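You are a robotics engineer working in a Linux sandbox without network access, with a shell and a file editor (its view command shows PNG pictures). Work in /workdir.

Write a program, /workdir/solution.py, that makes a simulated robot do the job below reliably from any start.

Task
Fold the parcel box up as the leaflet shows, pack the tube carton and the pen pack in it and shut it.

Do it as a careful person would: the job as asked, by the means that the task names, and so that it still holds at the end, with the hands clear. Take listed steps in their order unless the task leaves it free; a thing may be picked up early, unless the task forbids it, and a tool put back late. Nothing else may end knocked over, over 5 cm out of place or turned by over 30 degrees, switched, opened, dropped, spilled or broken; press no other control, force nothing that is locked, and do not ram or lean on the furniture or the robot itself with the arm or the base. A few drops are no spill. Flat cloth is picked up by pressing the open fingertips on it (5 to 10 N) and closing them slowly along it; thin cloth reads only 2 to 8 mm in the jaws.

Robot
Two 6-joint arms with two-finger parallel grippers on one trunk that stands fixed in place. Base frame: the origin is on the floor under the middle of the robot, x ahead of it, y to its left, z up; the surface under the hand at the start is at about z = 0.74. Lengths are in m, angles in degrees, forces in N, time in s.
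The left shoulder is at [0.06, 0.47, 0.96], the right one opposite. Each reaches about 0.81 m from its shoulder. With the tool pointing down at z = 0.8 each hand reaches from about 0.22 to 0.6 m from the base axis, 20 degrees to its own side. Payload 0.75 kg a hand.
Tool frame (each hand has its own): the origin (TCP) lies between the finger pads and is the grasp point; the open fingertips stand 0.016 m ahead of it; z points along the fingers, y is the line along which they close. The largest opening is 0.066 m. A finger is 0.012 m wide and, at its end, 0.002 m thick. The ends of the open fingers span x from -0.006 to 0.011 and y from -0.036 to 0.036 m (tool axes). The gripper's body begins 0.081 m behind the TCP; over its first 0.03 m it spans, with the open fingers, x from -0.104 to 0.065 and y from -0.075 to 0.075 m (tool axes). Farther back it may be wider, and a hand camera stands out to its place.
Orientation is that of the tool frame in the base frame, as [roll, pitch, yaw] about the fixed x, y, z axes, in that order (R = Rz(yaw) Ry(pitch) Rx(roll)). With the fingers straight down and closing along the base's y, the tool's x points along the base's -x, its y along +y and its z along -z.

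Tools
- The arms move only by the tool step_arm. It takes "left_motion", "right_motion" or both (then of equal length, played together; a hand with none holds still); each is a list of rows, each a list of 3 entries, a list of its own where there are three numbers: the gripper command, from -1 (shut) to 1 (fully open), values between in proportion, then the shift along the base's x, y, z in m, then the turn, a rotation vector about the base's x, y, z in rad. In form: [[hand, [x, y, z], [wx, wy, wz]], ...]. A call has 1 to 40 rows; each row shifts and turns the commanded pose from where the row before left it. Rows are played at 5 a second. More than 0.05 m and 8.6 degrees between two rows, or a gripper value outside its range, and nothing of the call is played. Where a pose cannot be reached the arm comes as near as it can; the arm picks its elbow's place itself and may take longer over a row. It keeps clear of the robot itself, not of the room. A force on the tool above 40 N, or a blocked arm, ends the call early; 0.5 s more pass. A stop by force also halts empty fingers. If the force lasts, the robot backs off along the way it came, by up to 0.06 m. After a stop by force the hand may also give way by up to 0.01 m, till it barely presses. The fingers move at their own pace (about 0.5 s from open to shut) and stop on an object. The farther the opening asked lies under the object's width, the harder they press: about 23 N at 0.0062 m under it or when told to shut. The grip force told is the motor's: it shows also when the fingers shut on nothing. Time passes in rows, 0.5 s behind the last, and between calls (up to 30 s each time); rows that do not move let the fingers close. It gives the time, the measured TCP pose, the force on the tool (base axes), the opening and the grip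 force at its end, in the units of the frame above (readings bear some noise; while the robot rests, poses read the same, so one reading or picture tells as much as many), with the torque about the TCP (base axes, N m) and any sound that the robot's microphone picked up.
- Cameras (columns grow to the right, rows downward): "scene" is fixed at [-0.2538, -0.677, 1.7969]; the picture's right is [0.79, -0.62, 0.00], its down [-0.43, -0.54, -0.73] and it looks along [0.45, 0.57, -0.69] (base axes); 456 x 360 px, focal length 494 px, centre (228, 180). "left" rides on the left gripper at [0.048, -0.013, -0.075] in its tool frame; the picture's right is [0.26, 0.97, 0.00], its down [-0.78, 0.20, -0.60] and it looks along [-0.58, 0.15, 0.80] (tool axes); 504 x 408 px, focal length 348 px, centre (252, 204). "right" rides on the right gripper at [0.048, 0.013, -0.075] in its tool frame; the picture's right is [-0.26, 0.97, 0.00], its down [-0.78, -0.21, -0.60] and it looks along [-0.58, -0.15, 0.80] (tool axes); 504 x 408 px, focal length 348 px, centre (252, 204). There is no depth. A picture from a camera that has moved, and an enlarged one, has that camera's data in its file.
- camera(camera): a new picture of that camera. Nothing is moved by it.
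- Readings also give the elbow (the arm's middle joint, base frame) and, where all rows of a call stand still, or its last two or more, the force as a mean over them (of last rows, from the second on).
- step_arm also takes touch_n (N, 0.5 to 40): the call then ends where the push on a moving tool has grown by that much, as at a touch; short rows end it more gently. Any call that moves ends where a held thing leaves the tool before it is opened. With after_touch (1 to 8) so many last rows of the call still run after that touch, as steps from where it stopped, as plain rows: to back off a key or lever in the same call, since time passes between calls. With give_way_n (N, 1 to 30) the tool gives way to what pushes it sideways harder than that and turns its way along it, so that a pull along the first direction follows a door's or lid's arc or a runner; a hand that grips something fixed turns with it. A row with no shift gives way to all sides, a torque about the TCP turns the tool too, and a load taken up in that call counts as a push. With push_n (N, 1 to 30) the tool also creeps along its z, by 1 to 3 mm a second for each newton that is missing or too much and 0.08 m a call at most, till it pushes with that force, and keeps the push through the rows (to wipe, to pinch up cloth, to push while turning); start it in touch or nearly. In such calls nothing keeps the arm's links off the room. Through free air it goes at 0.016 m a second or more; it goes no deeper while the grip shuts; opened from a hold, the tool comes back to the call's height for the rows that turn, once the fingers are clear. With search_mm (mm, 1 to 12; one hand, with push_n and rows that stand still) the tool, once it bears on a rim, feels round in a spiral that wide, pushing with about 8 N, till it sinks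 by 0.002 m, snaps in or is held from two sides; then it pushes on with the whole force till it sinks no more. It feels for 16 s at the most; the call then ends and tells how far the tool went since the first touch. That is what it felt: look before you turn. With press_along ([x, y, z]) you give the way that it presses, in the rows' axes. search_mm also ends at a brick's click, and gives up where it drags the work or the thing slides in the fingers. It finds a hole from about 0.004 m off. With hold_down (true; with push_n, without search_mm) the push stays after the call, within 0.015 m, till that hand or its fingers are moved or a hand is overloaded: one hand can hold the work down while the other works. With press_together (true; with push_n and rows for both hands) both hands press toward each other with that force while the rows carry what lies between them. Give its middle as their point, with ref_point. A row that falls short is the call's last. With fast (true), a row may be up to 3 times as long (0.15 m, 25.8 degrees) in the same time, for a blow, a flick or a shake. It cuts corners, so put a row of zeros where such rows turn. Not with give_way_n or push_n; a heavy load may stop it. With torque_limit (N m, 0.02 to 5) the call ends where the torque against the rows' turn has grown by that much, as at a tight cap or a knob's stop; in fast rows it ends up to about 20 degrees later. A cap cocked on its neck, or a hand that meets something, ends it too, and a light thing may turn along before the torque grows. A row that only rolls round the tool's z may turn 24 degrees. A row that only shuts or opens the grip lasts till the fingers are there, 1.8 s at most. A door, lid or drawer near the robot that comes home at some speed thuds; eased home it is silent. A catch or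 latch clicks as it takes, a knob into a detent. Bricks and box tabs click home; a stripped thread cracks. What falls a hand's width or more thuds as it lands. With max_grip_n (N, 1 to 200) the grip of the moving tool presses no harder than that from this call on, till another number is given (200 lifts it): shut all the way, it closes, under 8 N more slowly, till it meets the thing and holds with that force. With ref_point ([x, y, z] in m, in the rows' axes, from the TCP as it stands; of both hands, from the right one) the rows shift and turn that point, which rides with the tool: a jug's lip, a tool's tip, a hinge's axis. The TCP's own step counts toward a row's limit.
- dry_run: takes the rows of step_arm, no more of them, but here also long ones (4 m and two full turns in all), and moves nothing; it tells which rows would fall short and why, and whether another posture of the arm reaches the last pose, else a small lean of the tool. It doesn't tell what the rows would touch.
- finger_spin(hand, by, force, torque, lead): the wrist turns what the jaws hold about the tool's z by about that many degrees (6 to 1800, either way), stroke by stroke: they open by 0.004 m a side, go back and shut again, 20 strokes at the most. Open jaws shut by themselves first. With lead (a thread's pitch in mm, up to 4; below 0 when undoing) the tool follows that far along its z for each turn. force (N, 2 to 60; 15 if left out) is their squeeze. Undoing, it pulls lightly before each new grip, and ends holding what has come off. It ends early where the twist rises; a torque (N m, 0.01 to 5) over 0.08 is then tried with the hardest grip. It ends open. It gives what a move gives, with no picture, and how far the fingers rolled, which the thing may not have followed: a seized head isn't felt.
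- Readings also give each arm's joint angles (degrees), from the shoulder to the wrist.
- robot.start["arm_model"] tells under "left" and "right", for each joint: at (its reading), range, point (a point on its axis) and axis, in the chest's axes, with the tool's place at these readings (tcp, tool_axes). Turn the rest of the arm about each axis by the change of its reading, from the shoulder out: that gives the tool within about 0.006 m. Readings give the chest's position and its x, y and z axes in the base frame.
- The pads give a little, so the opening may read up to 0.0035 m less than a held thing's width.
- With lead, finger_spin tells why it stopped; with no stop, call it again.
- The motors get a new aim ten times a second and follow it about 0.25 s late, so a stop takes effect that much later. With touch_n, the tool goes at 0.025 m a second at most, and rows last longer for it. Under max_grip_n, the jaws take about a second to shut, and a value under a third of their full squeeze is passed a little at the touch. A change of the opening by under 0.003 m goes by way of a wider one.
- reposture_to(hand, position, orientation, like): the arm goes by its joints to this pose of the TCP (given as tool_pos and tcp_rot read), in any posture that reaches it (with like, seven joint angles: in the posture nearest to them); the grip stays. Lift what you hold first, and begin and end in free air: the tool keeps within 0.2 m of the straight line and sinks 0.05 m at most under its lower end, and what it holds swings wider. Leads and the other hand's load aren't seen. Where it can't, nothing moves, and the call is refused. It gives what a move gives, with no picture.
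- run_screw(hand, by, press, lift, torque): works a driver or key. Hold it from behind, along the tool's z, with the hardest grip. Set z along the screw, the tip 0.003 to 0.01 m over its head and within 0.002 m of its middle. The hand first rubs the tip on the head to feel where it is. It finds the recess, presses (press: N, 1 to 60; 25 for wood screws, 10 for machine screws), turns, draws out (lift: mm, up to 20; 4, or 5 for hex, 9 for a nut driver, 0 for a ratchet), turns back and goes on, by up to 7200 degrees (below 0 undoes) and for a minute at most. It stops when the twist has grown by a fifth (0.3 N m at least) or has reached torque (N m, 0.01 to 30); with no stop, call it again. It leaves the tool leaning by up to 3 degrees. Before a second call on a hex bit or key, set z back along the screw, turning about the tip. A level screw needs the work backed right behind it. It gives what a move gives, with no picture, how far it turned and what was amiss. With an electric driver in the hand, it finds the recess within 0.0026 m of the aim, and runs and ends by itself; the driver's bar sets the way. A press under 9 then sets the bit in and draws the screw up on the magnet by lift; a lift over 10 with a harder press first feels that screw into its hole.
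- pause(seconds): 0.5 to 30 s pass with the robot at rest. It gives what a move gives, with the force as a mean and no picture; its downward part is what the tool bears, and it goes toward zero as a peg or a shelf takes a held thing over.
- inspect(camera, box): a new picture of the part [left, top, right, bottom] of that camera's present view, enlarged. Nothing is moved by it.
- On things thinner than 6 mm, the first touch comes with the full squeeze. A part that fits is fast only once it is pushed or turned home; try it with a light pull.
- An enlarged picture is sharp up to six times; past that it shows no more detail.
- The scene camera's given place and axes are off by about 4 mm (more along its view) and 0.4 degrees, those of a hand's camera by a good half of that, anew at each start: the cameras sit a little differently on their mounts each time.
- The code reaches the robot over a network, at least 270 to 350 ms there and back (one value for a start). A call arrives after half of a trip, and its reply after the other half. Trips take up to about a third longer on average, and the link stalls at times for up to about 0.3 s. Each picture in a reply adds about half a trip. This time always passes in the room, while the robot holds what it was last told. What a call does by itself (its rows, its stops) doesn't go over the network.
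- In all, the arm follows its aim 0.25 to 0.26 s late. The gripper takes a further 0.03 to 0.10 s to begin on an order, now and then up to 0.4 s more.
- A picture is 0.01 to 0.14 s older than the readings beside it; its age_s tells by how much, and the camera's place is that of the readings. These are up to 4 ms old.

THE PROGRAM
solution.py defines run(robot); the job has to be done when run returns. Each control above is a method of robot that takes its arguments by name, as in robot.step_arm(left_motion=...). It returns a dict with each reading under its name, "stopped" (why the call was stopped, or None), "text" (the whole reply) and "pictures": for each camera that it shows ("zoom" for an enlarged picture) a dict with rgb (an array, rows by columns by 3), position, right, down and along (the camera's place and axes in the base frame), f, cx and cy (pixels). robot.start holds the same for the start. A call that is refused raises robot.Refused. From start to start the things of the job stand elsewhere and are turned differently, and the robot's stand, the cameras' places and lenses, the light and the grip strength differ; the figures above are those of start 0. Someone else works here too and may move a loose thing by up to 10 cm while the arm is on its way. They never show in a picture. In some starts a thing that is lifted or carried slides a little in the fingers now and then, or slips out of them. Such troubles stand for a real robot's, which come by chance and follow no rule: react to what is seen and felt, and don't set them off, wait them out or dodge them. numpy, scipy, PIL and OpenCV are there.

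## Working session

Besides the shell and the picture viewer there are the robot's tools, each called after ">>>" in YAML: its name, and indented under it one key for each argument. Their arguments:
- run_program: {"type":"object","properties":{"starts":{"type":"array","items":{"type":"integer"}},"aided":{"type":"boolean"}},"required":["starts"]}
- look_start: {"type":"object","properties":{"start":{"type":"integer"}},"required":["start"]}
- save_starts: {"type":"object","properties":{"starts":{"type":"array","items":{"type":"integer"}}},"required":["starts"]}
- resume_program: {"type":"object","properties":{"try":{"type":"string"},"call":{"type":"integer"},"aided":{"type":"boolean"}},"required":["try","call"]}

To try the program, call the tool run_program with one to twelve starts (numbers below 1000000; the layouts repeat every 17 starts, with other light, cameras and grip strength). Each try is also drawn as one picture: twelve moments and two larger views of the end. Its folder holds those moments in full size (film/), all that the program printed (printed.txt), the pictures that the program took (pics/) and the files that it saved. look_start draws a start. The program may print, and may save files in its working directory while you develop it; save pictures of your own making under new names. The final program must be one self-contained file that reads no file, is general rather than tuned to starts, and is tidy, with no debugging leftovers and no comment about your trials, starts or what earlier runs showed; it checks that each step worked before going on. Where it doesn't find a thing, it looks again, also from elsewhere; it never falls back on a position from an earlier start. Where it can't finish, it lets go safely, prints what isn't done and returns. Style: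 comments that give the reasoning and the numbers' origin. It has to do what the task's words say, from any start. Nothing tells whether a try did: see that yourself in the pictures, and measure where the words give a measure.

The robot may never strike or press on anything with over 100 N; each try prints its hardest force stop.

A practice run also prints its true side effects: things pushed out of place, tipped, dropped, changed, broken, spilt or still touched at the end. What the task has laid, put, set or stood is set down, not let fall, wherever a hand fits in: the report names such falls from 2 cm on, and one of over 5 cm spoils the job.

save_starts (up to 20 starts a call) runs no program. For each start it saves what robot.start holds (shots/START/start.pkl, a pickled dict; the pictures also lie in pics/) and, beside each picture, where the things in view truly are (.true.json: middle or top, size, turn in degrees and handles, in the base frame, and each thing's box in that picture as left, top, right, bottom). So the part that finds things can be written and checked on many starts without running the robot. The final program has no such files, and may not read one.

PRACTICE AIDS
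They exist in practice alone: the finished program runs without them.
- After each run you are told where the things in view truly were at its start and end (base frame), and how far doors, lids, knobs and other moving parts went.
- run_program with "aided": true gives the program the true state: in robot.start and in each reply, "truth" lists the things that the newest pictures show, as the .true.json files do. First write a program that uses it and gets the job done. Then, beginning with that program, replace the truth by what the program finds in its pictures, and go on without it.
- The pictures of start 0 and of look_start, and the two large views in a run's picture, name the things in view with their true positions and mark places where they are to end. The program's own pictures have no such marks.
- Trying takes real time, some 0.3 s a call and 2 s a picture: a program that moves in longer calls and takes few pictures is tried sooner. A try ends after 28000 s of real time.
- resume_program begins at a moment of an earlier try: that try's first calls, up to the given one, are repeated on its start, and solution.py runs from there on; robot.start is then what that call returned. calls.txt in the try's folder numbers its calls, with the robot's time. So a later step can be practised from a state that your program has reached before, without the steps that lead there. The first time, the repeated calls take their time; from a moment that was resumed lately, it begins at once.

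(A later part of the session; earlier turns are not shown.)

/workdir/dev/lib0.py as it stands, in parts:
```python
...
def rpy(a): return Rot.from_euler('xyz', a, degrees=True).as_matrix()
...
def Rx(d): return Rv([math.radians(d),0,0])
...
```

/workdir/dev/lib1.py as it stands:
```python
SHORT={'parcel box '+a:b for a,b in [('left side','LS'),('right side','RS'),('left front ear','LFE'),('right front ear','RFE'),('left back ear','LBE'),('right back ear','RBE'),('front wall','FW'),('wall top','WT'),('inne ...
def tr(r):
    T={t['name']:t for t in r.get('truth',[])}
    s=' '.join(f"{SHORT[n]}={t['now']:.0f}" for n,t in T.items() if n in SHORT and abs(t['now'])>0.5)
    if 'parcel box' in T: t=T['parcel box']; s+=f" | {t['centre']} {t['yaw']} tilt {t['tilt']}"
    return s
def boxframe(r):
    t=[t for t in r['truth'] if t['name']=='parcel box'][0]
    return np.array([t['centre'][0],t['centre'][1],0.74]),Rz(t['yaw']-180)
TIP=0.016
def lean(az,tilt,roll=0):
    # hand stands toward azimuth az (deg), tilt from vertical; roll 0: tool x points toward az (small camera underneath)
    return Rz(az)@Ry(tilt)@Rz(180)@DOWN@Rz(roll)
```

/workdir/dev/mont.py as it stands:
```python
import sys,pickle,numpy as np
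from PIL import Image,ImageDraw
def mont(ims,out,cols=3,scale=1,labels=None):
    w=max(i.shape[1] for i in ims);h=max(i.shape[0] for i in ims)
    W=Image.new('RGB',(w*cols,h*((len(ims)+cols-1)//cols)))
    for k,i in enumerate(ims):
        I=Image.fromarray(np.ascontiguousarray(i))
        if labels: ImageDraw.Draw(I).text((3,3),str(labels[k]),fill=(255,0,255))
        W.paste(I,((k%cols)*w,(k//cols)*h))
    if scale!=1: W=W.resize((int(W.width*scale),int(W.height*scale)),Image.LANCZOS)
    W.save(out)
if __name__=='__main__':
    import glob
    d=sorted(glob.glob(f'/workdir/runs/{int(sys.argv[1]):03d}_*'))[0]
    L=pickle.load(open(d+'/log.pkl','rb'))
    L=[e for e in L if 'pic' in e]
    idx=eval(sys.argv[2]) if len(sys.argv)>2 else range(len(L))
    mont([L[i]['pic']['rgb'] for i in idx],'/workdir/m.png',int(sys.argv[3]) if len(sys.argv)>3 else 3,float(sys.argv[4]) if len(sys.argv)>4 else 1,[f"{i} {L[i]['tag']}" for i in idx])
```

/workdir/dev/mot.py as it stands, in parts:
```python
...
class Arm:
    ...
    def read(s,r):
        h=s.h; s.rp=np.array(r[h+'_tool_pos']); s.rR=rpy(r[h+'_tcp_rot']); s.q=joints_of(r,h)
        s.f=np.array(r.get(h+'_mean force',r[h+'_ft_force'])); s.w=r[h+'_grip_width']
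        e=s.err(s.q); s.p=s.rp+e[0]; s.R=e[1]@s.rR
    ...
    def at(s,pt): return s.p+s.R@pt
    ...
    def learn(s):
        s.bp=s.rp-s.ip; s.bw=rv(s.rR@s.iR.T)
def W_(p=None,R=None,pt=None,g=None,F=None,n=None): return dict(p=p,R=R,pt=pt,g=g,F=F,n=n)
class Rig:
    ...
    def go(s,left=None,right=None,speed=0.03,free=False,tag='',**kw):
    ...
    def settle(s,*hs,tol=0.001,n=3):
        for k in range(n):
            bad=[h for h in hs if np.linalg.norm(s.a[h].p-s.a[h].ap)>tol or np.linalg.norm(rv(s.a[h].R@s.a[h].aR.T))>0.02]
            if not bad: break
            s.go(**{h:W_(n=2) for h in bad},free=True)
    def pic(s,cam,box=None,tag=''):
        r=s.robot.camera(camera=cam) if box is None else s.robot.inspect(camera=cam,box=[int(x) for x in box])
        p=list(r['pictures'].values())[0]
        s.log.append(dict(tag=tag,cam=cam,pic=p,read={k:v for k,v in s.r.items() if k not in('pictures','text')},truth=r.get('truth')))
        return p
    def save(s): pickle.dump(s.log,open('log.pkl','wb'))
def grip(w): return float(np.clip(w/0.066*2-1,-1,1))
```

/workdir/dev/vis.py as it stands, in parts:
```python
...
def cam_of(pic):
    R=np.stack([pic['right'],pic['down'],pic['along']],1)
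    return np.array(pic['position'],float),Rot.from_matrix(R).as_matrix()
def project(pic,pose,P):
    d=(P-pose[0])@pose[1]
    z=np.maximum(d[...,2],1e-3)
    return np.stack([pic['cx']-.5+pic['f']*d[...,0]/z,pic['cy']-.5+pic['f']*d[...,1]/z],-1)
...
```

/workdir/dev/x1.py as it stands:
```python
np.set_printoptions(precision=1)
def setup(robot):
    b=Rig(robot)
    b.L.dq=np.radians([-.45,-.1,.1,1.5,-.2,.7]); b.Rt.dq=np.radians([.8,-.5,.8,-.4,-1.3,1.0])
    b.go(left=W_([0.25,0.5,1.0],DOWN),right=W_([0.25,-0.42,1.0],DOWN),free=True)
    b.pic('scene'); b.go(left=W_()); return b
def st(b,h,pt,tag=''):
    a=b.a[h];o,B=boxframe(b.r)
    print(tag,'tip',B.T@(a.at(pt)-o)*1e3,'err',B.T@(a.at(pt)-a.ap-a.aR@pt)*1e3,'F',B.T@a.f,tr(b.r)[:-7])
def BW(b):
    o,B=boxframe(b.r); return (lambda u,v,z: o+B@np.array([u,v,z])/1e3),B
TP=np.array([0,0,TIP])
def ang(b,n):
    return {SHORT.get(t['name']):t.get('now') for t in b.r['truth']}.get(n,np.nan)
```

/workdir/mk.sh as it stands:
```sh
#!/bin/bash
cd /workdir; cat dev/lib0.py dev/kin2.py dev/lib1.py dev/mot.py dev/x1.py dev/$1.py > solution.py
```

```bash
cd /workdir
cat > dev/e11.py <<'EOF'
def run(robot):
  b=setup(robot)
  try:
    W,B=BW(b); V=20
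    def arc(a,r,o=1.3): a=math.radians(a); return W(-(91.3+r*math.cos(a)+o*math.sin(a)),V,3+r*math.sin(a)-o*math.cos(a))
    T=[(8,0,8,12,40),(8,0,8,16,40),(4,0,8,20,40),(16,0,8,16,40),(6,0,8,20,40)]
    tip=lambda:(B.T@(b.L.at(pt)-W(0,0,0))*1e3)
    for k,(tilt,side,Fz,Fin,top) in enumerate(T):
        W,B=BW(b)
        R=B@Rx(side)@lean(180,tilt,90); w=0.06; sg=np.sign(-(B@lean(180,8,90))[2,1]); pt=np.array([0,(w/2+0.001)*sg,TIP])
        b.go(right=W_(W(20,-60,20),lean(-100,40),TP,-1) if k==0 else W_(F=[0,0,-18]),left=[W_(F=[0,0,0]),W_(W(-146,V,25),R,pt,grip(w)),W_(W(-146,V,10),pt=pt)],free=k==0); b.L.learn(); b.settle('left')
        if k==0: b.go(right=[W_(W(20,-60,7),pt=TP),W_(F=[0,0,-20])],speed=0.004)
        if ang(b,'RS')>=3.5: break
        b.go(left=[W_(W(-140,V,2),pt=pt),W_(F=[0,0,-Fz])],speed=0.003)
        b.go(left=[W_(F=B@[Fz*.8,0,-Fz]),W_(W(-137,V,2),pt=pt),W_(F=B@[max(Fin,Fz*1.2),0,-Fz],n=4)],right=[W_(n=3),W_(F=B@[-Fin*.7,0,-20],n=4)],speed=0.003)
        s=f'{T[k][:4]} {tip()[[0,2]]}'
        rad=lambda a:B@[Fin*math.cos(math.radians(a)),0,0]
        b.go(left=[W_(F=rad(0),n=4)])
        for a in range(5,60,5):
            b.go(left=[W_(arc(a,45.5),pt=pt,F=rad(a),n=4)])
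            if tip()[0]>-91.3-45*math.cos(math.radians(a))+9: s+=' slip';break
            s+=f" {ang(b,'RS'):.0f}{(B.T@b.L.f).round().astype(int)}"
            if ang(b,'RS')>=top-2: s+=' OK';break
        print(s)
    else: return
    b.go(left=[W_(W(-142,V,2),pt=pt),W_(F=[0,0,-3]),W_(W(-136,V,2),pt=pt),W_(F=B@[7,0,-3]),W_(F=B@[6,0,0])]+[W_(arc(a,44.5-a/12)-[0,0,.003],pt=pt,F=B@[6-a/10,0,0]) for a in(10,20,30,40,50,60)],speed=0.002);st(b,'left',pt,'60')
    if ang(b,'RS')<30: return
    cur=60;s=''
    for top in(60,90,110,130,150,170,178):
        b.go(left=[W_(arc(a,34),pt=pt) for a in list(range(cur,top,10))+[top]],speed=0.006);s+=f"{ang(b,'RS')}({(B.T@b.L.f)[[0,2]]})->"
        cur=max(20,top-80)
        b.go(left=[W_(arc(a,34),pt=pt) for a in range(top,cur-1,-10)]+[W_(W(-140,V,15),pt=pt)],speed=0.01);s+=f"{ang(b,'RS')},"
        b.r=robot.pause(seconds=5);s+=f"{ang(b,'RS')} | "
    b.r=robot.pause(seconds=20);print(s,tr(b.r)[:30])
  finally: b.save()
EOF
./mk.sh e11
```

```text
(no output)
```

>>> run_program:
  starts: [1]
  aided: true

```text
start 1: the program ran to its end; ended at 65 s after 32 calls; force stops 0; side effects: none; picture: runs/022_start1/film.png
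truly, at the start (base frame, m): parcel box middle [0.424, 0.027, 0.741], turned 172.0 degrees; tube carton middle [0.349, 0.321, 0.749], turned -64.0 degrees; parcel box inside top [0.424, 0.025, 0.743], turned 172.0 degrees; pen pack middle [0.441, -0.358, 0.749], turned 44.0 degrees; parcel box right front ear middle [0.326, 0.148, 0.741], turned to -0.0 degrees (shut 90.0, open 0.0); parcel box inner wall middle [0.445, 0.181, 0.741], turned to 0.0 degrees (shut 90.0, open 0.0); parcel box wall top middle [0.442, 0.156, 0.741], turned to -0.0 degrees (shut 90.0, open 0.0); parcel box front wall middle [0.438, 0.13, 0.741], turned to -0.0 degrees (shut 90.0, open 0.0); parcel box right lid wing middle [0.294, -0.164, 0.741], turned to 0.0 degrees (shut 90.0, open 0.0); parcel box lid middle [0.398, -0.175, 0.741], turned to 0.0 degrees (shut 90.0, open 0.0); parcel box back wall middle [0.411, -0.077, 0.741], turned to -0.0 degrees (shut 90.0, open 0.0); parcel box left front ear middle [0.552, 0.117, 0.741], turned to -0.0 degrees (shut 90.0, open 0.0); parcel box lid flap middle [0.385, -0.269, 0.741], turned to 0.0 degrees (shut 90.0, open 0.0); parcel box left lid wing middle [0.501, -0.191, 0.741], turned to 0.0 degrees (shut 90.0, open 0.0); parcel box left side middle [0.538, 0.012, 0.741], turned to 0.0 degrees (shut 90.0, open 0.0); parcel box left back ear middle [0.524, -0.091, 0.741], turned to 0.0 degrees (shut 90.0, open 0.0)
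truly, at the end (base frame, m): parcel box middle [0.449, 0.028, 0.742], turned 168.0 degrees; tube carton middle [0.349, 0.321, 0.749], turned -64.0 degrees; parcel box inside top [0.448, 0.026, 0.743], turned 168.0 degrees; pen pack middle [0.441, -0.358, 0.749], turned 44.0 degrees; parcel box right side middle [0.337, 0.052, 0.744], turned to 5.6 degrees (shut 90.0, open 0.0); parcel box back wall middle [0.427, -0.074, 0.742], turned to -0.0 degrees (shut 90.0, open 0.0); parcel box left back ear middle [0.538, -0.097, 0.742], turned to 0.7 degrees (shut 90.0, open 0.0); parcel box right front ear middle [0.36, 0.157, 0.744], turned to -0.0 degrees (shut 90.0, open 0.0); parcel box left side middle [0.56, 0.004, 0.742], turned to 0.3 degrees (shut 90.0, open 0.0); parcel box right back ear middle [0.316, -0.049, 0.744], turned to 0.6 degrees (shut 90.0, open 0.0); parcel box lid middle [0.406, -0.171, 0.741], turned to 0.0 degrees (shut 90.0, open 0.0); parcel box left lid wing middle [0.507, -0.195, 0.742], turned to 0.0 degrees (shut 90.0, open 0.0); parcel box front wall middle [0.471, 0.13, 0.742], turned to 0.0 degrees (shut 90.0, open 0.0); parcel box wall top middle [0.476, 0.155, 0.742], turned to -0.0 degrees (shut 90.0, open 0.0); parcel box inner wall middle [0.482, 0.18, 0.742], turned to -0.0 degrees (shut 90.0, open 0.0); parcel box right lid wing middle [0.303, -0.151, 0.741], turned to -0.0 degrees (shut 90.0, open 0.0)
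truly, parts that move: parcel box right front ear turns from 90 (shut) to 0 (open) degrees: -0 at the start, -0 to -0 on the way, -0 at the end; parcel box inner wall turns from 90 (shut) to 0 (open) degrees: 0 at the start, 0 to 0 on the way, -0 at the end; parcel box wall top turns from 90 (shut) to 0 (open) degrees: -0 at the start, -0 to -0 on the way, -0 at the end; parcel box front wall turns from 90 (shut) to 0 (open) degrees: -0 at the start, -0 to -0 on the way, 0 at the end; parcel box right lid wing turns from 90 (shut) to 0 (open) degrees: 0 at the start, 0 to 0 on the way, -0 at the end; parcel box lid turns from 90 (shut) to 0 (open) degrees: 0 at the start, -0.2 to 0 on the way, 0 at the end; parcel box back wall turns from 90 (shut) to 0 (open) degrees: -0 at the start, -0 to 0.2 on the way, -0 at the end; parcel box left front ear turns from 90 (shut) to 0 (open) degrees: -0 at the start, -0 to -0 on the way, 0 at the end
(8, 0, 8, 12) [-134.5    2.6] 2[-10   0  -3] 6[-9  1 -4] 10[-9  0 -5] slip
(8, 0, 8, 16) [-135.4    2.4] 0[-15   3  -3] 2[-15   2  -4] 6[-13   2  -3] 8[-14   3  -4] 13[-14   2  -5] 17[-14   3  -4] 25[-14   4  -1] slip
60 tip [-131.7   13.1   35.6] err [-1.4 -0.4  2. ] F [-2.6  1.9  0.3] RS=6 LBE=1 RBE=1 | [0.449, 0.028, 0.742] 168.0
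```

```bash
cd /workdir && cat > dev/t.py <<'EOF'
import pickle,sys,glob,numpy as np
np.set_printoptions(precision=1,suppress=True,linewidth=200)
exec(open('dev/lib0.py').read());exec(open('dev/lib1.py').read());np.set_printoptions(precision=1)
L=pickle.load(open(glob.glob(f'runs/{int(sys.argv[1]):03d}_*')[0]+'/log.pkl','rb'))
for e in L:
    r=e['read']
    if 'cp' not in e or 'truth' not in r: continue
    try:o,B=boxframe(r)
    except: continue
    tp=lambda h:B.T@(np.array(r[h+'_tool_pos'])+rpy(r[h+'_tcp_rot'])[:,2]*.016-o)*1e3
    print(f"{r['time']:.0f}",'R',tp('right'),B.T@np.array(r['right_ft_force']),'L',B.T@np.array(r['left_ft_force']),tr(r)[:-7])
EOF
python3 dev/t.py 22 | tail -27
```

```text
12 R [ 22.  -66.7  11.1] [-1.2 -2.   1. ] L [ 2.8 -2.2 -2.4]  | [0.424, 0.027, 0.741] 172.0
13 R [ 22.  -66.6  11.1] [-1.4 -1.2  1. ] L [ 1.9 -3.1 -1.2]  | [0.424, 0.027, 0.741] 172.0
16 R [ 26.4 -59.3  10.4] [-2.2 -4.7 32. ] L [ 2.7 -2.5 -1.3]  | [0.426, 0.028, 0.741] 172.0
18 R [ 26.5 -59.3  10.4] [-1.5 -2.9 32.1] L [-2.1  1.1 11.9]  | [0.426, 0.028, 0.741] 172.0
20 R [ 26.5 -59.3  10.4] [ 5.  -7.5 34.2] L [-9.7  0.9 10.9]  | [0.426, 0.028, 0.741] 172.0
22 R [ 26.6 -60.3  10.5] [ 6.5 -5.7 35.9] L [-12.3   2.5   1. ]  | [0.426, 0.029, 0.741] 172.0
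24 R [ 26.6 -60.3  10.5] [ 6.4 -4.6 35. ] L [-9.8 -0.1 -3.5] RS=2 | [0.426, 0.029, 0.741] 172.0
25 R [ 26.7 -60.1  10.5] [ 6.  -2.2 33.6] L [-9.2  0.6 -3.9] RS=6 | [0.426, 0.029, 0.741] 172.0
27 R [ 25.7 -60.1  10.5] [ 6.4 -3.2 33.4] L [-9.1  0.4 -5.1] RS=10 | [0.427, 0.029, 0.741] 172.0
28 R [ 25.7 -60.   10.6] [ 6.5 -5.5 36.1] L [-0.1  0.6 -1.2]  | [0.427, 0.029, 0.741] 172.0
30 R [ 25.7 -59.9  10.5] [-1.6 -2.2 29.5] L [-0.4 -1.4  1.1]  | [0.427, 0.029, 0.741] 172.0
32 R [ 25.7 -59.7  10.3] [-1.4 -2.7 30.4] L [-2.4  2.3  1.1]  | [0.427, 0.029, 0.741] 172.0
34 R [ 25.8 -59.8  10.3] [-0.6 -1.6 27.4] L [-3.3  4.2 16.8]  | [0.427, 0.029, 0.741] 172.0
36 R [ 25.8 -59.8  10.4] [ 5.3 -9.6 33.6] L [-17.8   4.4  14.7]  | [0.427, 0.029, 0.741] 172.0
38 R [ 25.9 -59.8  10.4] [  4.9 -10.9  36.9] L [-15.9   3.5   3.6]  | [0.427, 0.029, 0.741] 172.0
40 R [ 26.1 -59.6  10.4] [ 5.8 -9.5 35.6] L [-15.    3.3  -3.3]  | [0.427, 0.029, 0.741] 172.0
41 R [ 26.4 -60.   10.4] [ 7.3 -5.4 32.4] L [-15.2   1.2  -4.4] RS=2 | [0.428, 0.03, 0.741] 171.0
43 R [ 25.6 -60.   10.3] [ 6.8 -7.9 35.2] L [-13.4   1.7  -3.5] RS=6 | [0.429, 0.03, 0.741] 171.0
45 R [ 25.8 -59.9  10.3] [ 6.3 -7.4 35.1] L [-14.3   2.5  -3.9] RS=8 | [0.429, 0.03, 0.741] 171.0
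46 R [ 26.4 -59.9  10.4] [ 6.8 -7.  35.1] L [-14.3   2.2  -4.8] RS=13 | [0.429, 0.03, 0.741] 171.0
48 R [ 25.5 -59.8  10.5] [ 8.6 -5.  35. ] L [-14.    3.   -4.3] RS=17 | [0.43, 0.03, 0.741] 171.0
50 R [ 25.6 -59.7  10.4] [ 7.7 -6.2 35.5] L [-14.2   3.6  -1.5] RS=25 | [0.43, 0.03, 0.741] 171.0
52 R [ 21.9 -59.5  10.8] [-0.2  0.2  1.9] L [-1.5  1.6  0.1] RS=6 LBE=1 RBE=1 | [0.432, 0.031, 0.741] 171.0
54 R [ 62.8 -78.3  15.4] [-1.9 -0.6  0. ] L [-3.5  4.7 16.4] RS=6 LBE=1 RBE=1 | [0.432, 0.031, 0.741] 171.0
55 R [ 63.1 -78.2  15.8] [ 0.2 -0.5 -1. ] L [ 1.5 -2.1 -1.3] RS=6 LBE=1 RBE=1 | [0.432, 0.031, 0.741] 171.0
56 R [ 63.4 -77.8  16.1] [-0.2 -0.1 -0.5] L [-0.2  0.1 -2. ] RS=6 LBE=1 RBE=1 | [0.432, 0.031, 0.741] 171.0
65 R [ 50.9 -74.4  17.6] [-0.9 -0.9 -0.1] L [-2.6  1.9  0.3] RS=6 LBE=1 RBE=1 | [0.449, 0.028, 0.742] 168.0
```

```bash
cd /workdir && sed -n 26,29p runs/022_start1/calls.txt | cut -c1-300
cat > dev/e11.py <<'EOF'
def run(robot):
  b=setup(robot)
  try:
    W,B=BW(b); V=20
    def arc(a,r,o=1.3): a=math.radians(a); return W(-(91.3+r*math.cos(a)+o*math.sin(a)),V,3+r*math.sin(a)-o*math.cos(a))
    T=[(8,0,7,20,35),(8,0,7,23,35),(4,0,7,20,35)]
    tip=lambda:(B.T@(b.L.at(pt)-W(0,0,0))*1e3); H=(-40,-30)
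    for k,(tilt,side,Fz,Fin,top) in enumerate(T):
        W,B=BW(b)
        R=B@Rx(side)@lean(180,tilt,90); w=0.06; sg=np.sign(-(B@lean(180,8,90))[2,1]); pt=np.array([0,(w/2+0.001)*sg,TIP])
        b.go(right=W_(W(20,-50,20),lean(-90,45),TP,-1) if k==0 else W_(F=[0,0,-18]),left=[W_(F=[0,0,0]),W_(W(-148,V,40),R,pt,grip(w)),W_(W(-146,V,10),pt=pt)],free=k==0); b.L.learn(); b.settle('left')
        if k==0: b.settle('right');b.go(right=[W_(W(20,-50,10),pt=TP),W_(F=[0,0,-18])],speed=0.004)
        if ang(b,'RS')>=3.5: break
        b.go(left=[W_(W(-140,V,2),pt=pt),W_(F=[0,0,-Fz])],speed=0.003)
        b.go(left=[W_(F=B@[Fz*.8,0,-Fz]),W_(W(-137,V,2),pt=pt),W_(F=B@[max(Fin,Fz*1.2),0,-Fz],n=4)],right=[W_(n=3),W_(F=B@[-Fin*.6,0,-18],n=4)],speed=0.003)
        s=f'{T[k][:4]} {tip()[[0,2]]} R{B.T@b.Rt.f}'
        rad=lambda a:B@[Fin*math.cos(math.radians(a)),0,0]
        b.go(left=[W_(F=rad(0),n=4)])
        for a in range(10,70,5):
            b.go(left=[W_(arc(a,45.5),pt=pt,F=rad(a*.5),n=4)])
            if tip()[0]>-91.3-45*math.cos(math.radians(a))+12: s+=' slip';break
            s+=f" {ang(b,'RS'):.0f}{(B.T@b.L.f).round().astype(int)}"
            if ang(b,'RS')>=top-2:
                s+=' OK';p=tip();b.go(left=W_(W(p[0]-8,V,p[2]-3),pt=pt,F=[0,0,0],n=8),right=W_(F=[0,0,-18],n=8));break
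        print(s,tr(b.r))
    else: return
    W,B=BW(b);print('res',tr(b.r))
    b.go(left=[W_(W(-142,V,2),pt=pt),W_(F=[0,0,-3]),W_(W(-135,V,2),pt=pt),W_(F=B@[10,0,-3]),W_(F=B@[10,0,0])]+[W_(arc(a,44.5-a/12)-[0,0,.005],pt=pt,F=B@[10-a/6,0,0]) for a in(15,20,30,40,50,60)],speed=0.002);st(b,'left',pt,'60')
    if ang(b,'RS')<30: return
    cur=60;s=''
    for top in(60,90,110,130,150,170,178):
        b.go(left=[W_(arc(a,34),pt=pt) for a in list(range(cur,top,10))+[top]],speed=0.006);s+=f"{ang(b,'RS')}({(B.T@b.L.f)[[0,2]]})->"
        cur=max(20,top-80)
        b.go(left=[W_(arc(a,34),pt=pt) for a in range(top,cur-1,-10)]+[W_(W(-140,V,15),pt=pt)],speed=0.01);s+=f"{ang(b,'RS')},"
        b.r=robot.pause(seconds=5);s+=f"{ang(b,'RS')} | "
    b.r=robot.pause(seconds=20);print(s,tr(b.r)[:30])
  finally: b.save()
EOF
./mk.sh e11
```

```text
26 47.9 s step_arm
27 49.7 s step_arm
28 51.8 s step_arm
29 53.9 s step_arm
```

>>> run_program:
  starts: [1]
  aided: true

```text
start 1: the program ran to its end; ended at 160 s after 47 calls; force stops 0; side effects: post box is still touched; picture: runs/023_start1/film.png
truly, at the start (base frame, m): parcel box middle [0.424, 0.027, 0.741], turned 172.0 degrees; tube carton middle [0.349, 0.321, 0.749], turned -64.0 degrees; parcel box inside top [0.424, 0.025, 0.743], turned 172.0 degrees; pen pack middle [0.441, -0.358, 0.749], turned 44.0 degrees; parcel box right front ear middle [0.326, 0.148, 0.741], turned to -0.0 degrees (shut 90.0, open 0.0); parcel box inner wall middle [0.445, 0.181, 0.741], turned to 0.0 degrees (shut 90.0, open 0.0); parcel box wall top middle [0.442, 0.156, 0.741], turned to -0.0 degrees (shut 90.0, open 0.0); parcel box front wall middle [0.438, 0.13, 0.741], turned to -0.0 degrees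 (shut 90.0, open 0.0); parcel box right lid wing middle [0.294, -0.164, 0.741], turned to 0.0 degrees (shut 90.0, open 0.0); parcel box lid middle [0.398, -0.175, 0.741], turned to 0.0 degrees (shut 90.0, open 0.0); parcel box back wall middle [0.411, -0.077, 0.741], turned to -0.0 degrees (shut 90.0, open 0.0); parcel box left front ear middle [0.552, 0.117, 0.741], turned to -0.0 degrees (shut 90.0, open 0.0); parcel box lid flap middle [0.385, -0.269, 0.741], turned to 0.0 degrees (shut 90.0, open 0.0); parcel box left lid wing middle [0.501, -0.191, 0.741], turned to 0.0 degrees (shut 90.0, open 0.0); parcel box left side middle [0.538, 0.012, 0.741], turned to 0.0 degrees (shut 90.0, open 0.0); parcel box left back ear middle [0.524, -0.091, 0.741], turned to 0.0 degrees (shut 90.0, open 0.0)
truly, at the end (base frame, m): parcel box middle [0.437, 0.028, 0.741], turned 168.0 degrees; tube carton middle [0.349, 0.321, 0.749], turned -64.0 degrees; parcel box inside top [0.436, 0.026, 0.743], turned 168.0 degrees; pen pack middle [0.441, -0.358, 0.749], turned 44.0 degrees; parcel box right side middle [0.325, 0.051, 0.746], turned to 12.5 degrees (shut 90.0, open 0.0); parcel box back wall middle [0.416, -0.074, 0.742], turned to 0.2 degrees (shut 90.0, open 0.0); parcel box right front ear middle [0.347, 0.155, 0.746], turned to -0.0 degrees (shut 90.0, open 0.0); parcel box left back ear middle [0.528, -0.096, 0.742], turned to 0.2 degrees (shut 90.0, open 0.0); parcel box left side middle [0.549, 0.005, 0.742], turned to 0.2 degrees (shut 90.0, open 0.0); parcel box right back ear middle [0.305, -0.051, 0.746], turned to 0.1 degrees (shut 90.0, open 0.0); parcel box lid middle [0.396, -0.171, 0.742], turned to -0.2 degrees (shut 90.0, open 0.0); parcel box front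 wall middle [0.458, 0.13, 0.742], turned to 0.2 degrees (shut 90.0, open 0.0); parcel box wall top middle [0.463, 0.156, 0.742], turned to -0.0 degrees (shut 90.0, open 0.0); parcel box left lid wing middle [0.498, -0.195, 0.742], turned to -0.0 degrees (shut 90.0, open 0.0); parcel box inner wall middle [0.468, 0.181, 0.742], turned to -0.0 degrees (shut 90.0, open 0.0); parcel box right lid wing middle [0.293, -0.153, 0.742], turned to -0.0 degrees (shut 90.0, open 0.0)
truly, parts that move: parcel box right front ear turns from 90 (shut) to 0 (open) degrees: -0 at the start, -0 to -0 on the way, -0 at the end; parcel box inner wall turns from 90 (shut) to 0 (open) degrees: 0 at the start, 0 to 0 on the way, -0 at the end; parcel box wall top turns from 90 (shut) to 0 (open) degrees: -0 at the start, -0 to -0 on the way, -0 at the end; parcel box front wall turns from 90 (shut) to 0 (open) degrees: -0 at the start, -0 to 0.3 on the way, 0.2 at the end; parcel box right lid wing turns from 90 (shut) to 0 (open) degrees: 0 at the start, 0 to 0 on the way, -0 at the end; parcel box lid turns from 90 (shut) to 0 (open) degrees: 0 at the start, -0.3 to 0 on the way, -0.2 at the end; parcel box back wall turns from 90 (shut) to 0 (open) degrees: -0 at the start, -0 to 0.3 on the way, 0.2 at the end; parcel box left front ear turns from 90 (shut) to 0 (open) degrees: -0 at the start, -0 to 0.2 on the way, 0.2 at the end
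(8, 0, 7, 20) [-132.8    2.2] R[ 6.7 -8.2 27.1] 2[-16   4  -4] 6[-17   4  -5] 11[-16   4  -4] 14[-16   6  -4] 24[-17   8  -1] slip RS=6 | [0.434, 0.029, 0.741] 169.0 tilt 0
res RS=6 | [0.434, 0.03, 0.741] 169.0 tilt 0
60 tip [-127.1   17.5   27.9] err [-12.4  -1.1  -3.6] F [-9.   6.3  0.9] RS=38 | [0.436, 0.029, 0.741] 168.0
38.8([-9.7  0.9])->17.5,17.5 | 17.2([-2.8  0.7])->12.5,12.5 | 12.4([-2.7  0.3])->12.4,12.4 | 12.4([-2.9  0.4])->12.4,12.4 | 12.5([-2.8  1.2])->12.5,12.5 | 12.5([-2.6  1.2])->12.5,12.5 | 12.5([-1.4  0.9])->12.5,12.5 |  RS=12 | [0.437, 0.028, 0.741]
```

```bash
cd /workdir
sed -n 12,26p runs/023_start1/calls.txt | tr '\n' ';'
cat > dev/e12.py <<'EOF'
def run(robot):
  b=Rig(robot); b.L.dq=np.radians([-.45,-.1,.1,1.5,-.2,.7])
  try:
    b.r=robot.pause(seconds=0.5)
    W,B=BW(b); V=20
    def arc(a,r,o=1.3): a=math.radians(a); return W(-(91.3+r*math.cos(a)+o*math.sin(a)),V,3+r*math.sin(a)-o*math.cos(a))
    R=B@lean(180,8,90); w=0.06; sg=np.sign(-R[2,1]); pt=np.array([0,(w/2+0.001)*sg,TIP]);b.L.g=grip(w)
    b.go(left=W_(W(-146,V,14),R,pt),free=True);b.settle('left')
    b.go(left=[W_(W(-142,V,2),pt=pt),W_(F=[0,0,-3]),W_(W(-136,V,2),pt=pt),W_(F=B@[8,0,-3]),W_(F=B@[10,0,0])]+[W_(arc(a,45)-[0,0,.004],pt=pt,F=B@[10-a/15,0,0]) for a in(15,20,30,40,50,60)],speed=0.002);st(b,'left',pt,'60')
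    b.go(left=[W_(arc(80,36),pt=pt,F=B@[4,0,0])],speed=0.002);st(b,'left',pt,'80')
    if ang(b,'RS')<50: return
    cur=80;s=''
    for top in(90,110,120,130,150,170,178):
        b.go(left=[W_(arc(a,33),pt=pt,F=B@[4*math.sin(math.radians(a)),0,4*math.cos(math.radians(a))]) for a in list(range(cur,top,10))+[top]],speed=0.005);s+=f"{ang(b,'RS')}({(B.T@b.L.f)[[0,2]]})->"
        cur=top-50
        b.go(left=[W_(arc(a,33),pt=pt,F=[0,0,0]) for a in range(top,cur-1,-10)],speed=0.01);s+=f"{ang(b,'RS')},"
        b.r=robot.pause(seconds=8);s+=f"{ang(b,'RS')} | "
    b.r=robot.pause(seconds=30);s+=str(ang(b,'RS'));b.r=robot.pause(seconds=30);print(s,tr(b.r)[:30])
  finally: b.save()
EOF
./mk.sh e12; python3 dev/t.py 23 | sed -n 8,16p
```

```text
12 21.8 s step_arm;13 24.2 s step_arm;14 25.9 s step_arm;15 27.6 s step_arm;16 29.2 s step_arm;17 30.9 s step_arm;18 32.5 s step_arm;19 34.2 s step_arm;20 35.8 s step_arm;21 38.3 s step_arm;22 39.6 s step_arm;23 40.9 s step_arm;24 42.2 s step_arm;25 50.2 s step_arm;26 51.3 s step_arm;16 R [ 20.3 -52.2  20.6] [ 2.5  2.  -2.5] L [ 0.4 -1.7 -0.9]  | [0.426, 0.028, 0.741] 172.0
17 R [ 21.5 -52.3  20.3] [ 0.4  1.2 -2.9] L [ 1.4 -1.7 -0.6]  | [0.426, 0.028, 0.741] 172.0
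20 R [ 26.  -51.2  11.9] [-1.6 -3.5 22.8] L [ 0.5 -0.9 -1.8]  | [0.426, 0.028, 0.741] 172.0
22 R [ 26.2 -51.3  11.8] [-1.9 -2.1 22.5] L [-5.   5.4 14.8]  | [0.426, 0.028, 0.741] 172.0
24 R [ 26.2 -51.2  11.9] [ 6.7 -8.2 27.1] L [-19.1   3.2   7. ]  | [0.426, 0.028, 0.741] 172.0
26 R [ 24.2 -52.5  11.8] [ 8.3 -7.5 24.7] L [-19.3   6.2   1.2]  | [0.431, 0.029, 0.741] 171.0
28 R [ 24.  -52.   11.8] [ 9.2 -4.6 23.9] L [-16.2   3.6  -4.1] RS=2 | [0.433, 0.029, 0.741] 170.0
29 R [ 24.3 -52.   11.7] [ 9.6 -4.8 23.7] L [-17.2   3.9  -4.7] RS=6 | [0.433, 0.029, 0.741] 170.0
31 R [ 24.5 -51.9  11.6] [ 9.9 -4.7 25.3] L [-15.9   3.1  -3.9] RS=11 | [0.434, 0.029, 0.741] 169.0
```

>>> resume_program:
  try: "023_start1"
  call: 24
  aided: true

```text
start 1: the program ran to its end; ended at 222 s after 30 calls; force stops 0; side effects: post box is still touched; post box right side is still touched; picture: runs/024_start1/film.png
truly, at the start (base frame, m): parcel box middle [0.424, 0.027, 0.741], turned 172.0 degrees; tube carton middle [0.349, 0.321, 0.749], turned -64.0 degrees; parcel box inside top [0.424, 0.025, 0.743], turned 172.0 degrees; pen pack middle [0.441, -0.358, 0.749], turned 44.0 degrees; parcel box right front ear middle [0.326, 0.148, 0.741], turned to -0.0 degrees (shut 90.0, open 0.0); parcel box inner wall middle [0.445, 0.181, 0.741], turned to 0.0 degrees (shut 90.0, open 0.0); parcel box wall top middle [0.442, 0.156, 0.741], turned to -0.0 degrees (shut 90.0, open 0.0); parcel box front wall middle [0.438, 0.13, 0.741], turned to -0.0 degrees (shut 90.0, open 0.0); parcel box right lid wing middle [0.294, -0.164, 0.741], turned to 0.0 degrees (shut 90.0, open 0.0); parcel box lid middle [0.398, -0.175, 0.741], turned to 0.0 degrees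 (shut 90.0, open 0.0); parcel box back wall middle [0.411, -0.077, 0.741], turned to -0.0 degrees (shut 90.0, open 0.0); parcel box left front ear middle [0.552, 0.117, 0.741], turned to -0.0 degrees (shut 90.0, open 0.0); parcel box lid flap middle [0.385, -0.269, 0.741], turned to 0.0 degrees (shut 90.0, open 0.0); parcel box left lid wing middle [0.501, -0.191, 0.741], turned to 0.0 degrees (shut 90.0, open 0.0); parcel box left side middle [0.538, 0.012, 0.741], turned to 0.0 degrees (shut 90.0, open 0.0); parcel box left back ear middle [0.524, -0.091, 0.741], turned to 0.0 degrees (shut 90.0, open 0.0)
truly, at the end (base frame, m): parcel box middle [0.439, 0.028, 0.741], turned 168.0 degrees; tube carton middle [0.349, 0.321, 0.749], turned -64.0 degrees; parcel box inside top [0.439, 0.027, 0.743], turned 168.0 degrees; pen pack middle [0.441, -0.358, 0.749], turned 44.0 degrees; parcel box right side middle [0.358, 0.046, 0.763], turned to 111.9 degrees (shut 90.0, open 0.0); parcel box back wall middle [0.417, -0.074, 0.742], turned to 0.2 degrees (shut 90.0, open 0.0); parcel box left back ear middle [0.528, -0.097, 0.742], turned to 0.3 degrees (shut 90.0, open 0.0); parcel box left side middle [0.55, 0.004, 0.742], turned to 0.2 degrees (shut 90.0, open 0.0); parcel box front wall middle [0.461, 0.13, 0.742], turned to 0.1 degrees (shut 90.0, open 0.0); parcel box wall top middle [0.467, 0.155, 0.742], turned to -0.0 degrees (shut 90.0, open 0.0); parcel box lid middle [0.395, -0.17, 0.742], turned to -0.2 degrees (shut 90.0, open 0.0); parcel box inner wall middle [0.472, 0.18, 0.742], turned to -0.0 degrees (shut 90.0, open 0.0); parcel box left lid wing middle [0.497, -0.196, 0.742], turned to -0.0 degrees (shut 90.0, open 0.0); parcel box right lid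 wing middle [0.293, -0.151, 0.742], turned to -0.0 degrees (shut 90.0, open 0.0); parcel box left front ear middle [0.573, 0.108, 0.742], turned to 0.2 degrees (shut 90.0, open 0.0); parcel box lid flap middle [0.375, -0.263, 0.742], turned to 0.0 degrees (shut 90.0, open 0.0)
truly, parts that move: parcel box right front ear turns from 90 (shut) to 0 (open) degrees: -0 at the start, -71.7 to -0 on the way, -37 at the end; parcel box inner wall turns from 90 (shut) to 0 (open) degrees: 0 at the start, 0 to 0 on the way, -0 at the end; parcel box wall top turns from 90 (shut) to 0 (open) degrees: -0 at the start, -0 to -0 on the way, -0 at the end; parcel box front wall turns from 90 (shut) to 0 (open) degrees: -0 at the start, -0 to 0.3 on the way, 0.1 at the end; parcel box right lid wing turns from 90 (shut) to 0 (open) degrees: 0 at the start, 0 to 0 on the way, -0 at the end; parcel box lid turns from 90 (shut) to 0 (open) degrees: 0 at the start, -0.3 to 0 on the way, -0.2 at the end; parcel box back wall turns from 90 (shut) to 0 (open) degrees: -0 at the start, -0 to 0.3 on the way, 0.2 at the end; parcel box left front ear turns from 90 (shut) to 0 (open) degrees: -0 at the start, -0 to 0.3 on the way, 0.2 at the end
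60 tip [-120.2   21.8   33.3] err [-0.8  3.6 -4. ] F [-8.6  4.5  0.3]  | [0.438, 0.029, 0.741] 168.0
80 tip [-104.1   17.6   38.1] err [-0.8 -0.9 -0.1] F [-7.4  4.   1.7]  | [0.438, 0.029, 0.741] 168.0
nan([-6.8  1.2])->nan,nan | nan([-9.   2.7])->nan,nan | nan([-6.3  4.3])->nan,nan | nan([-6.1  5. ])->nan,nan | nan([-9.1 12.8])->nan,nan | nan([-15.3  26.5])->nan,nan | nan([-11.9  23.3])->nan,nan | nan RFE=-37 | [0.439, 0.028, 0.741
```

View /workdir/runs/024_start1/film.png

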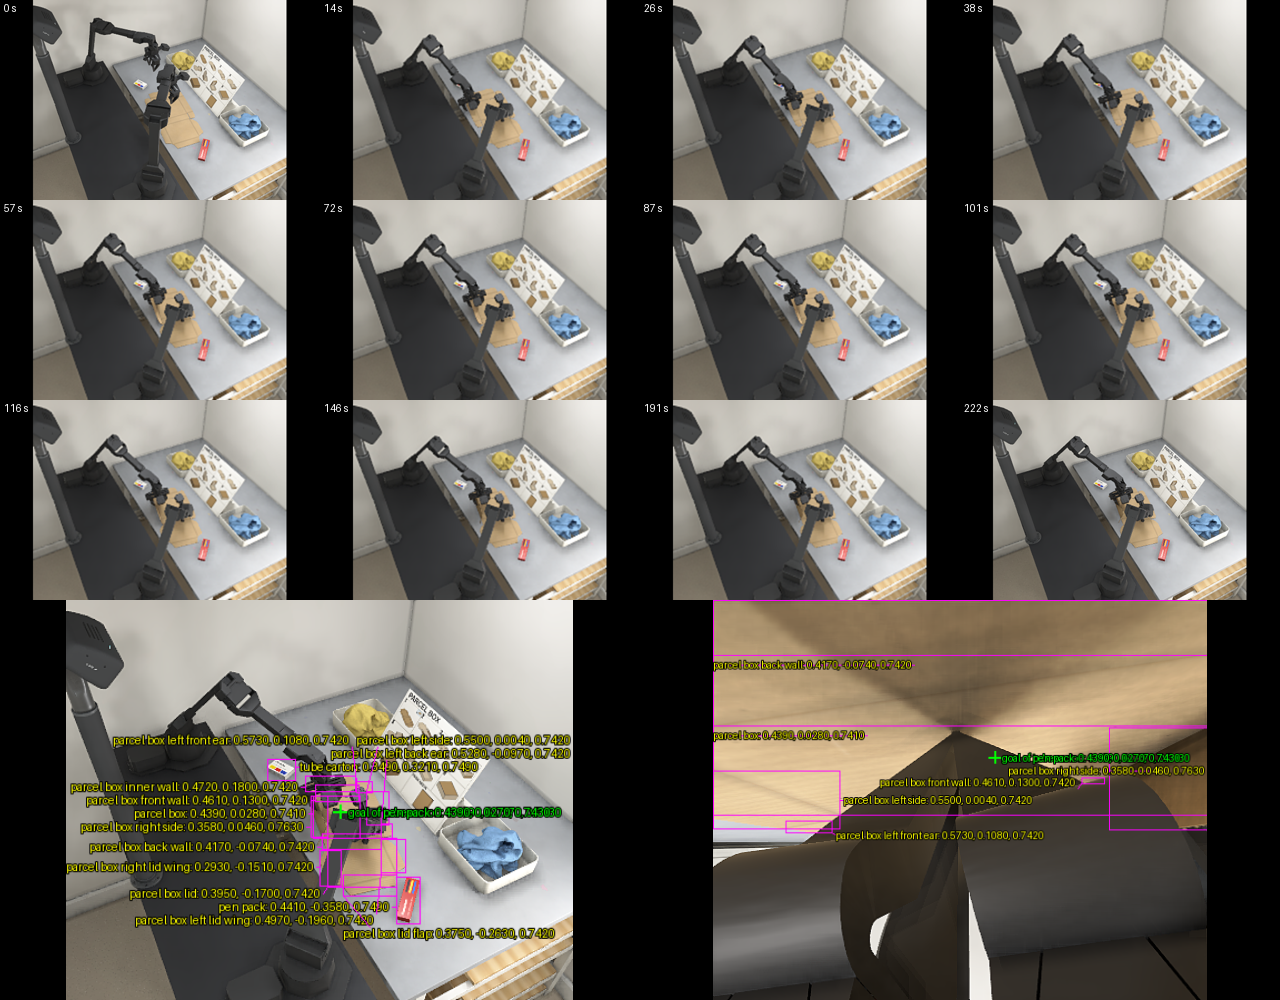

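```bash
cd /workdir && python3 - <<'EOF'
s=open('dev/e12.py').read()
s=s.replace("    if ang(b,'RS')<50: return\n","    b.pic('scene');b.go(left=W_())\n    if not ang(b,'RS')>50: b.pic('left');b.go(left=W_())\n")
s=s.replace("""s+=f"{ang(b,'RS')} | \"""","""s+=f"{ang(b,'RS')} {ang(b,'RFE')}| \"""")
s=s.replace("for top in(90,110,120,130,150,170,178)","for top in(90,105,115,125,135,145,160)").replace("b.r=robot.pause(seconds=30);s+=str(ang(b,'RS'));b.r=robot.pause(seconds=30);","b.go(left=W_(W(-125,V,30),pt=pt));s+=str(ang(b,'RS'));b.r=robot.pause(seconds=30);b.pic('left');")
open('dev/e12.py','w').write(s)
EOF
./mk.sh e12
```

```text
(no output)
```

>>> resume_program:
  try: "023_start1"
  call: 24
  aided: true

```text
start 1: the program ran to its end; ended at 194 s after 33 calls; force stops 0; side effects: post box is still touched; picture: runs/025_start1/film.png
truly, at the start (base frame, m): parcel box middle [0.424, 0.027, 0.741], turned 172.0 degrees; tube carton middle [0.349, 0.321, 0.749], turned -64.0 degrees; parcel box inside top [0.424, 0.025, 0.743], turned 172.0 degrees; pen pack middle [0.441, -0.358, 0.749], turned 44.0 degrees; parcel box right front ear middle [0.326, 0.148, 0.741], turned to -0.0 degrees (shut 90.0, open 0.0); parcel box inner wall middle [0.445, 0.181, 0.741], turned to 0.0 degrees (shut 90.0, open 0.0); parcel box wall top middle [0.442, 0.156, 0.741], turned to -0.0 degrees (shut 90.0, open 0.0); parcel box front wall middle [0.438, 0.13, 0.741], turned to -0.0 degrees (shut 90.0, open 0.0); parcel box right lid wing middle [0.294, -0.164, 0.741], turned to 0.0 degrees (shut 90.0, open 0.0); parcel box lid middle [0.398, -0.175, 0.741], turned to 0.0 degrees (shut 90.0, open 0.0); parcel box back wall middle [0.411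, -0.077, 0.741], turned to -0.0 degrees (shut 90.0, open 0.0); parcel box left front ear middle [0.552, 0.117, 0.741], turned to -0.0 degrees (shut 90.0, open 0.0); parcel box lid flap middle [0.385, -0.269, 0.741], turned to 0.0 degrees (shut 90.0, open 0.0); parcel box left lid wing middle [0.501, -0.191, 0.741], turned to 0.0 degrees (shut 90.0, open 0.0); parcel box left side middle [0.538, 0.012, 0.741], turned to 0.0 degrees (shut 90.0, open 0.0); parcel box left back ear middle [0.524, -0.091, 0.741], turned to 0.0 degrees (shut 90.0, open 0.0)
truly, at the end (base frame, m): parcel box middle [0.439, 0.028, 0.741], turned 168.0 degrees; tube carton middle [0.349, 0.321, 0.749], turned -64.0 degrees; parcel box inside top [0.439, 0.027, 0.743], turned 168.0 degrees; pen pack middle [0.441, -0.358, 0.749], turned 44.0 degrees; parcel box right side middle [0.346, 0.049, 0.764], turned to 79.8 degrees (shut 90.0, open 0.0); parcel box back wall middle [0.417, -0.073, 0.741], turned to 0.2 degrees (shut 90.0, open 0.0); parcel box left back ear middle [0.528, -0.097, 0.742], turned to 0.3 degrees (shut 90.0, open 0.0); parcel box left side middle [0.551, 0.004, 0.742], turned to 0.2 degrees (shut 90.0, open 0.0); parcel box right back ear middle [0.32, -0.051, 0.763], turned to -8.8 degrees (shut 90.0, open 0.0); parcel box lid middle [0.395, -0.17, 0.742], turned to -0.2 degrees (shut 90.0, open 0.0); parcel box front wall middle [0.462, 0.13, 0.742], turned to 0.1 degrees (shut 90.0, open 0.0); parcel box wall top middle [0.467, 0.156, 0.742], turned to -0.0 degrees (shut 90.0, open 0.0); parcel box left lid wing middle [0.496, -0.195, 0.742], turned to -0.0 degrees (shut 90.0, open 0.0); parcel box inner wall middle [0.473, 0.18, 0.742], turned to -0.0 degrees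 (shut 90.0, open 0.0); parcel box right lid wing middle [0.293, -0.15, 0.742], turned to -0.0 degrees (shut 90.0, open 0.0); parcel box left front ear middle [0.573, 0.108, 0.742], turned to 0.2 degrees (shut 90.0, open 0.0)
truly, parts that move: parcel box right front ear turns from 90 (shut) to 0 (open) degrees: -0 at the start, -17 to -0 on the way, -8.8 at the end; parcel box inner wall turns from 90 (shut) to 0 (open) degrees: 0 at the start, 0 to 0 on the way, -0 at the end; parcel box wall top turns from 90 (shut) to 0 (open) degrees: -0 at the start, -0 to -0 on the way, -0 at the end; parcel box front wall turns from 90 (shut) to 0 (open) degrees: -0 at the start, -0 to 0.3 on the way, 0.1 at the end; parcel box right lid wing turns from 90 (shut) to 0 (open) degrees: 0 at the start, 0 to 0 on the way, -0 at the end; parcel box lid turns from 90 (shut) to 0 (open) degrees: 0 at the start, -0.3 to 0 on the way, -0.2 at the end; parcel box back wall turns from 90 (shut) to 0 (open) degrees: -0 at the start, -0 to 0.3 on the way, 0.2 at the end; parcel box left front ear turns from 90 (shut) to 0 (open) degrees: -0 at the start, -0 to 0.3 on the way, 0.2 at the end
60 tip [-122.2   20.9   30.2] err [-2.8  2.8 -7.2] F [-9.   5.4  0.1] RS=45 | [0.438, 0.029, 0.741] 168.0
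80 tip [-106.2   16.3   36.4] err [-1.9 -1.9 -1.8] F [-7.5  3.   1.7] RS=71 | [0.439, 0.029, 0.741] 168.0
78.6([-6.7  1.6])->40.4,40.4 -0.0| 89.7([-8.1  3.1])->50.6,50.5 -0.0| 99.0([-7.7  4. ])->57.5,57.5 -0.0| 114.2([-7.4  5.2])->65.8,65.6 -0.0| 126.6([-7.7  4.5])->74.5,73.9 -0.0| 135.6([-6.3  9.2])->79.8,79.6 -1.0| 143.2([-11.   21.4])->93.3,92.4 -8.8| 79.9 RS=80 RFE=-9 RBE=-9 | [0.439,
```

```bash
cd /workdir
cat > dev/top.py <<'EOF'
import pickle,sys,numpy as np,cv2
sys.path.insert(0,'dev')
exec(open('dev/lib0.py').read());exec(open('dev/vis.py').read())
from mont import mont
ims=[];ks=eval(sys.argv[1])
for k in ks:
    s=pickle.load(open(f'shots/{k}/start.pkl','rb'));p=s['pictures']['scene']
    xs=np.arange(0.85,0.05,-0.0025);ys=np.arange(0.7,-0.7,-0.0025)
    X,Y=np.meshgrid(xs,ys,indexing='ij');q=project(p,cam_of(p),np.stack([X,Y,X*0+.74],-1))
    im=cv2.remap(p['rgb'],q[...,0].astype('f'),q[...,1].astype('f'),cv2.INTER_LINEAR)
    for x in np.arange(.1,.85,.1): i=int((0.85-x)/.0025);im[i,::4]=(255,0,0);cv2.putText(im,f'{x:.1f}',(0,i),0,.35,(255,0,0))
    for y in np.arange(-.6,.7,.2): j=int((0.7-y)/.0025);im[::4,j]=(0,0,255) if abs(y)<.01 else (255,0,0)
    ims.append(im)
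mont(ims,'m.png',2,1,ks)
EOF
python3 dev/top.py "[10,7,0,9,15,12]"
```

```text
(no output)
```

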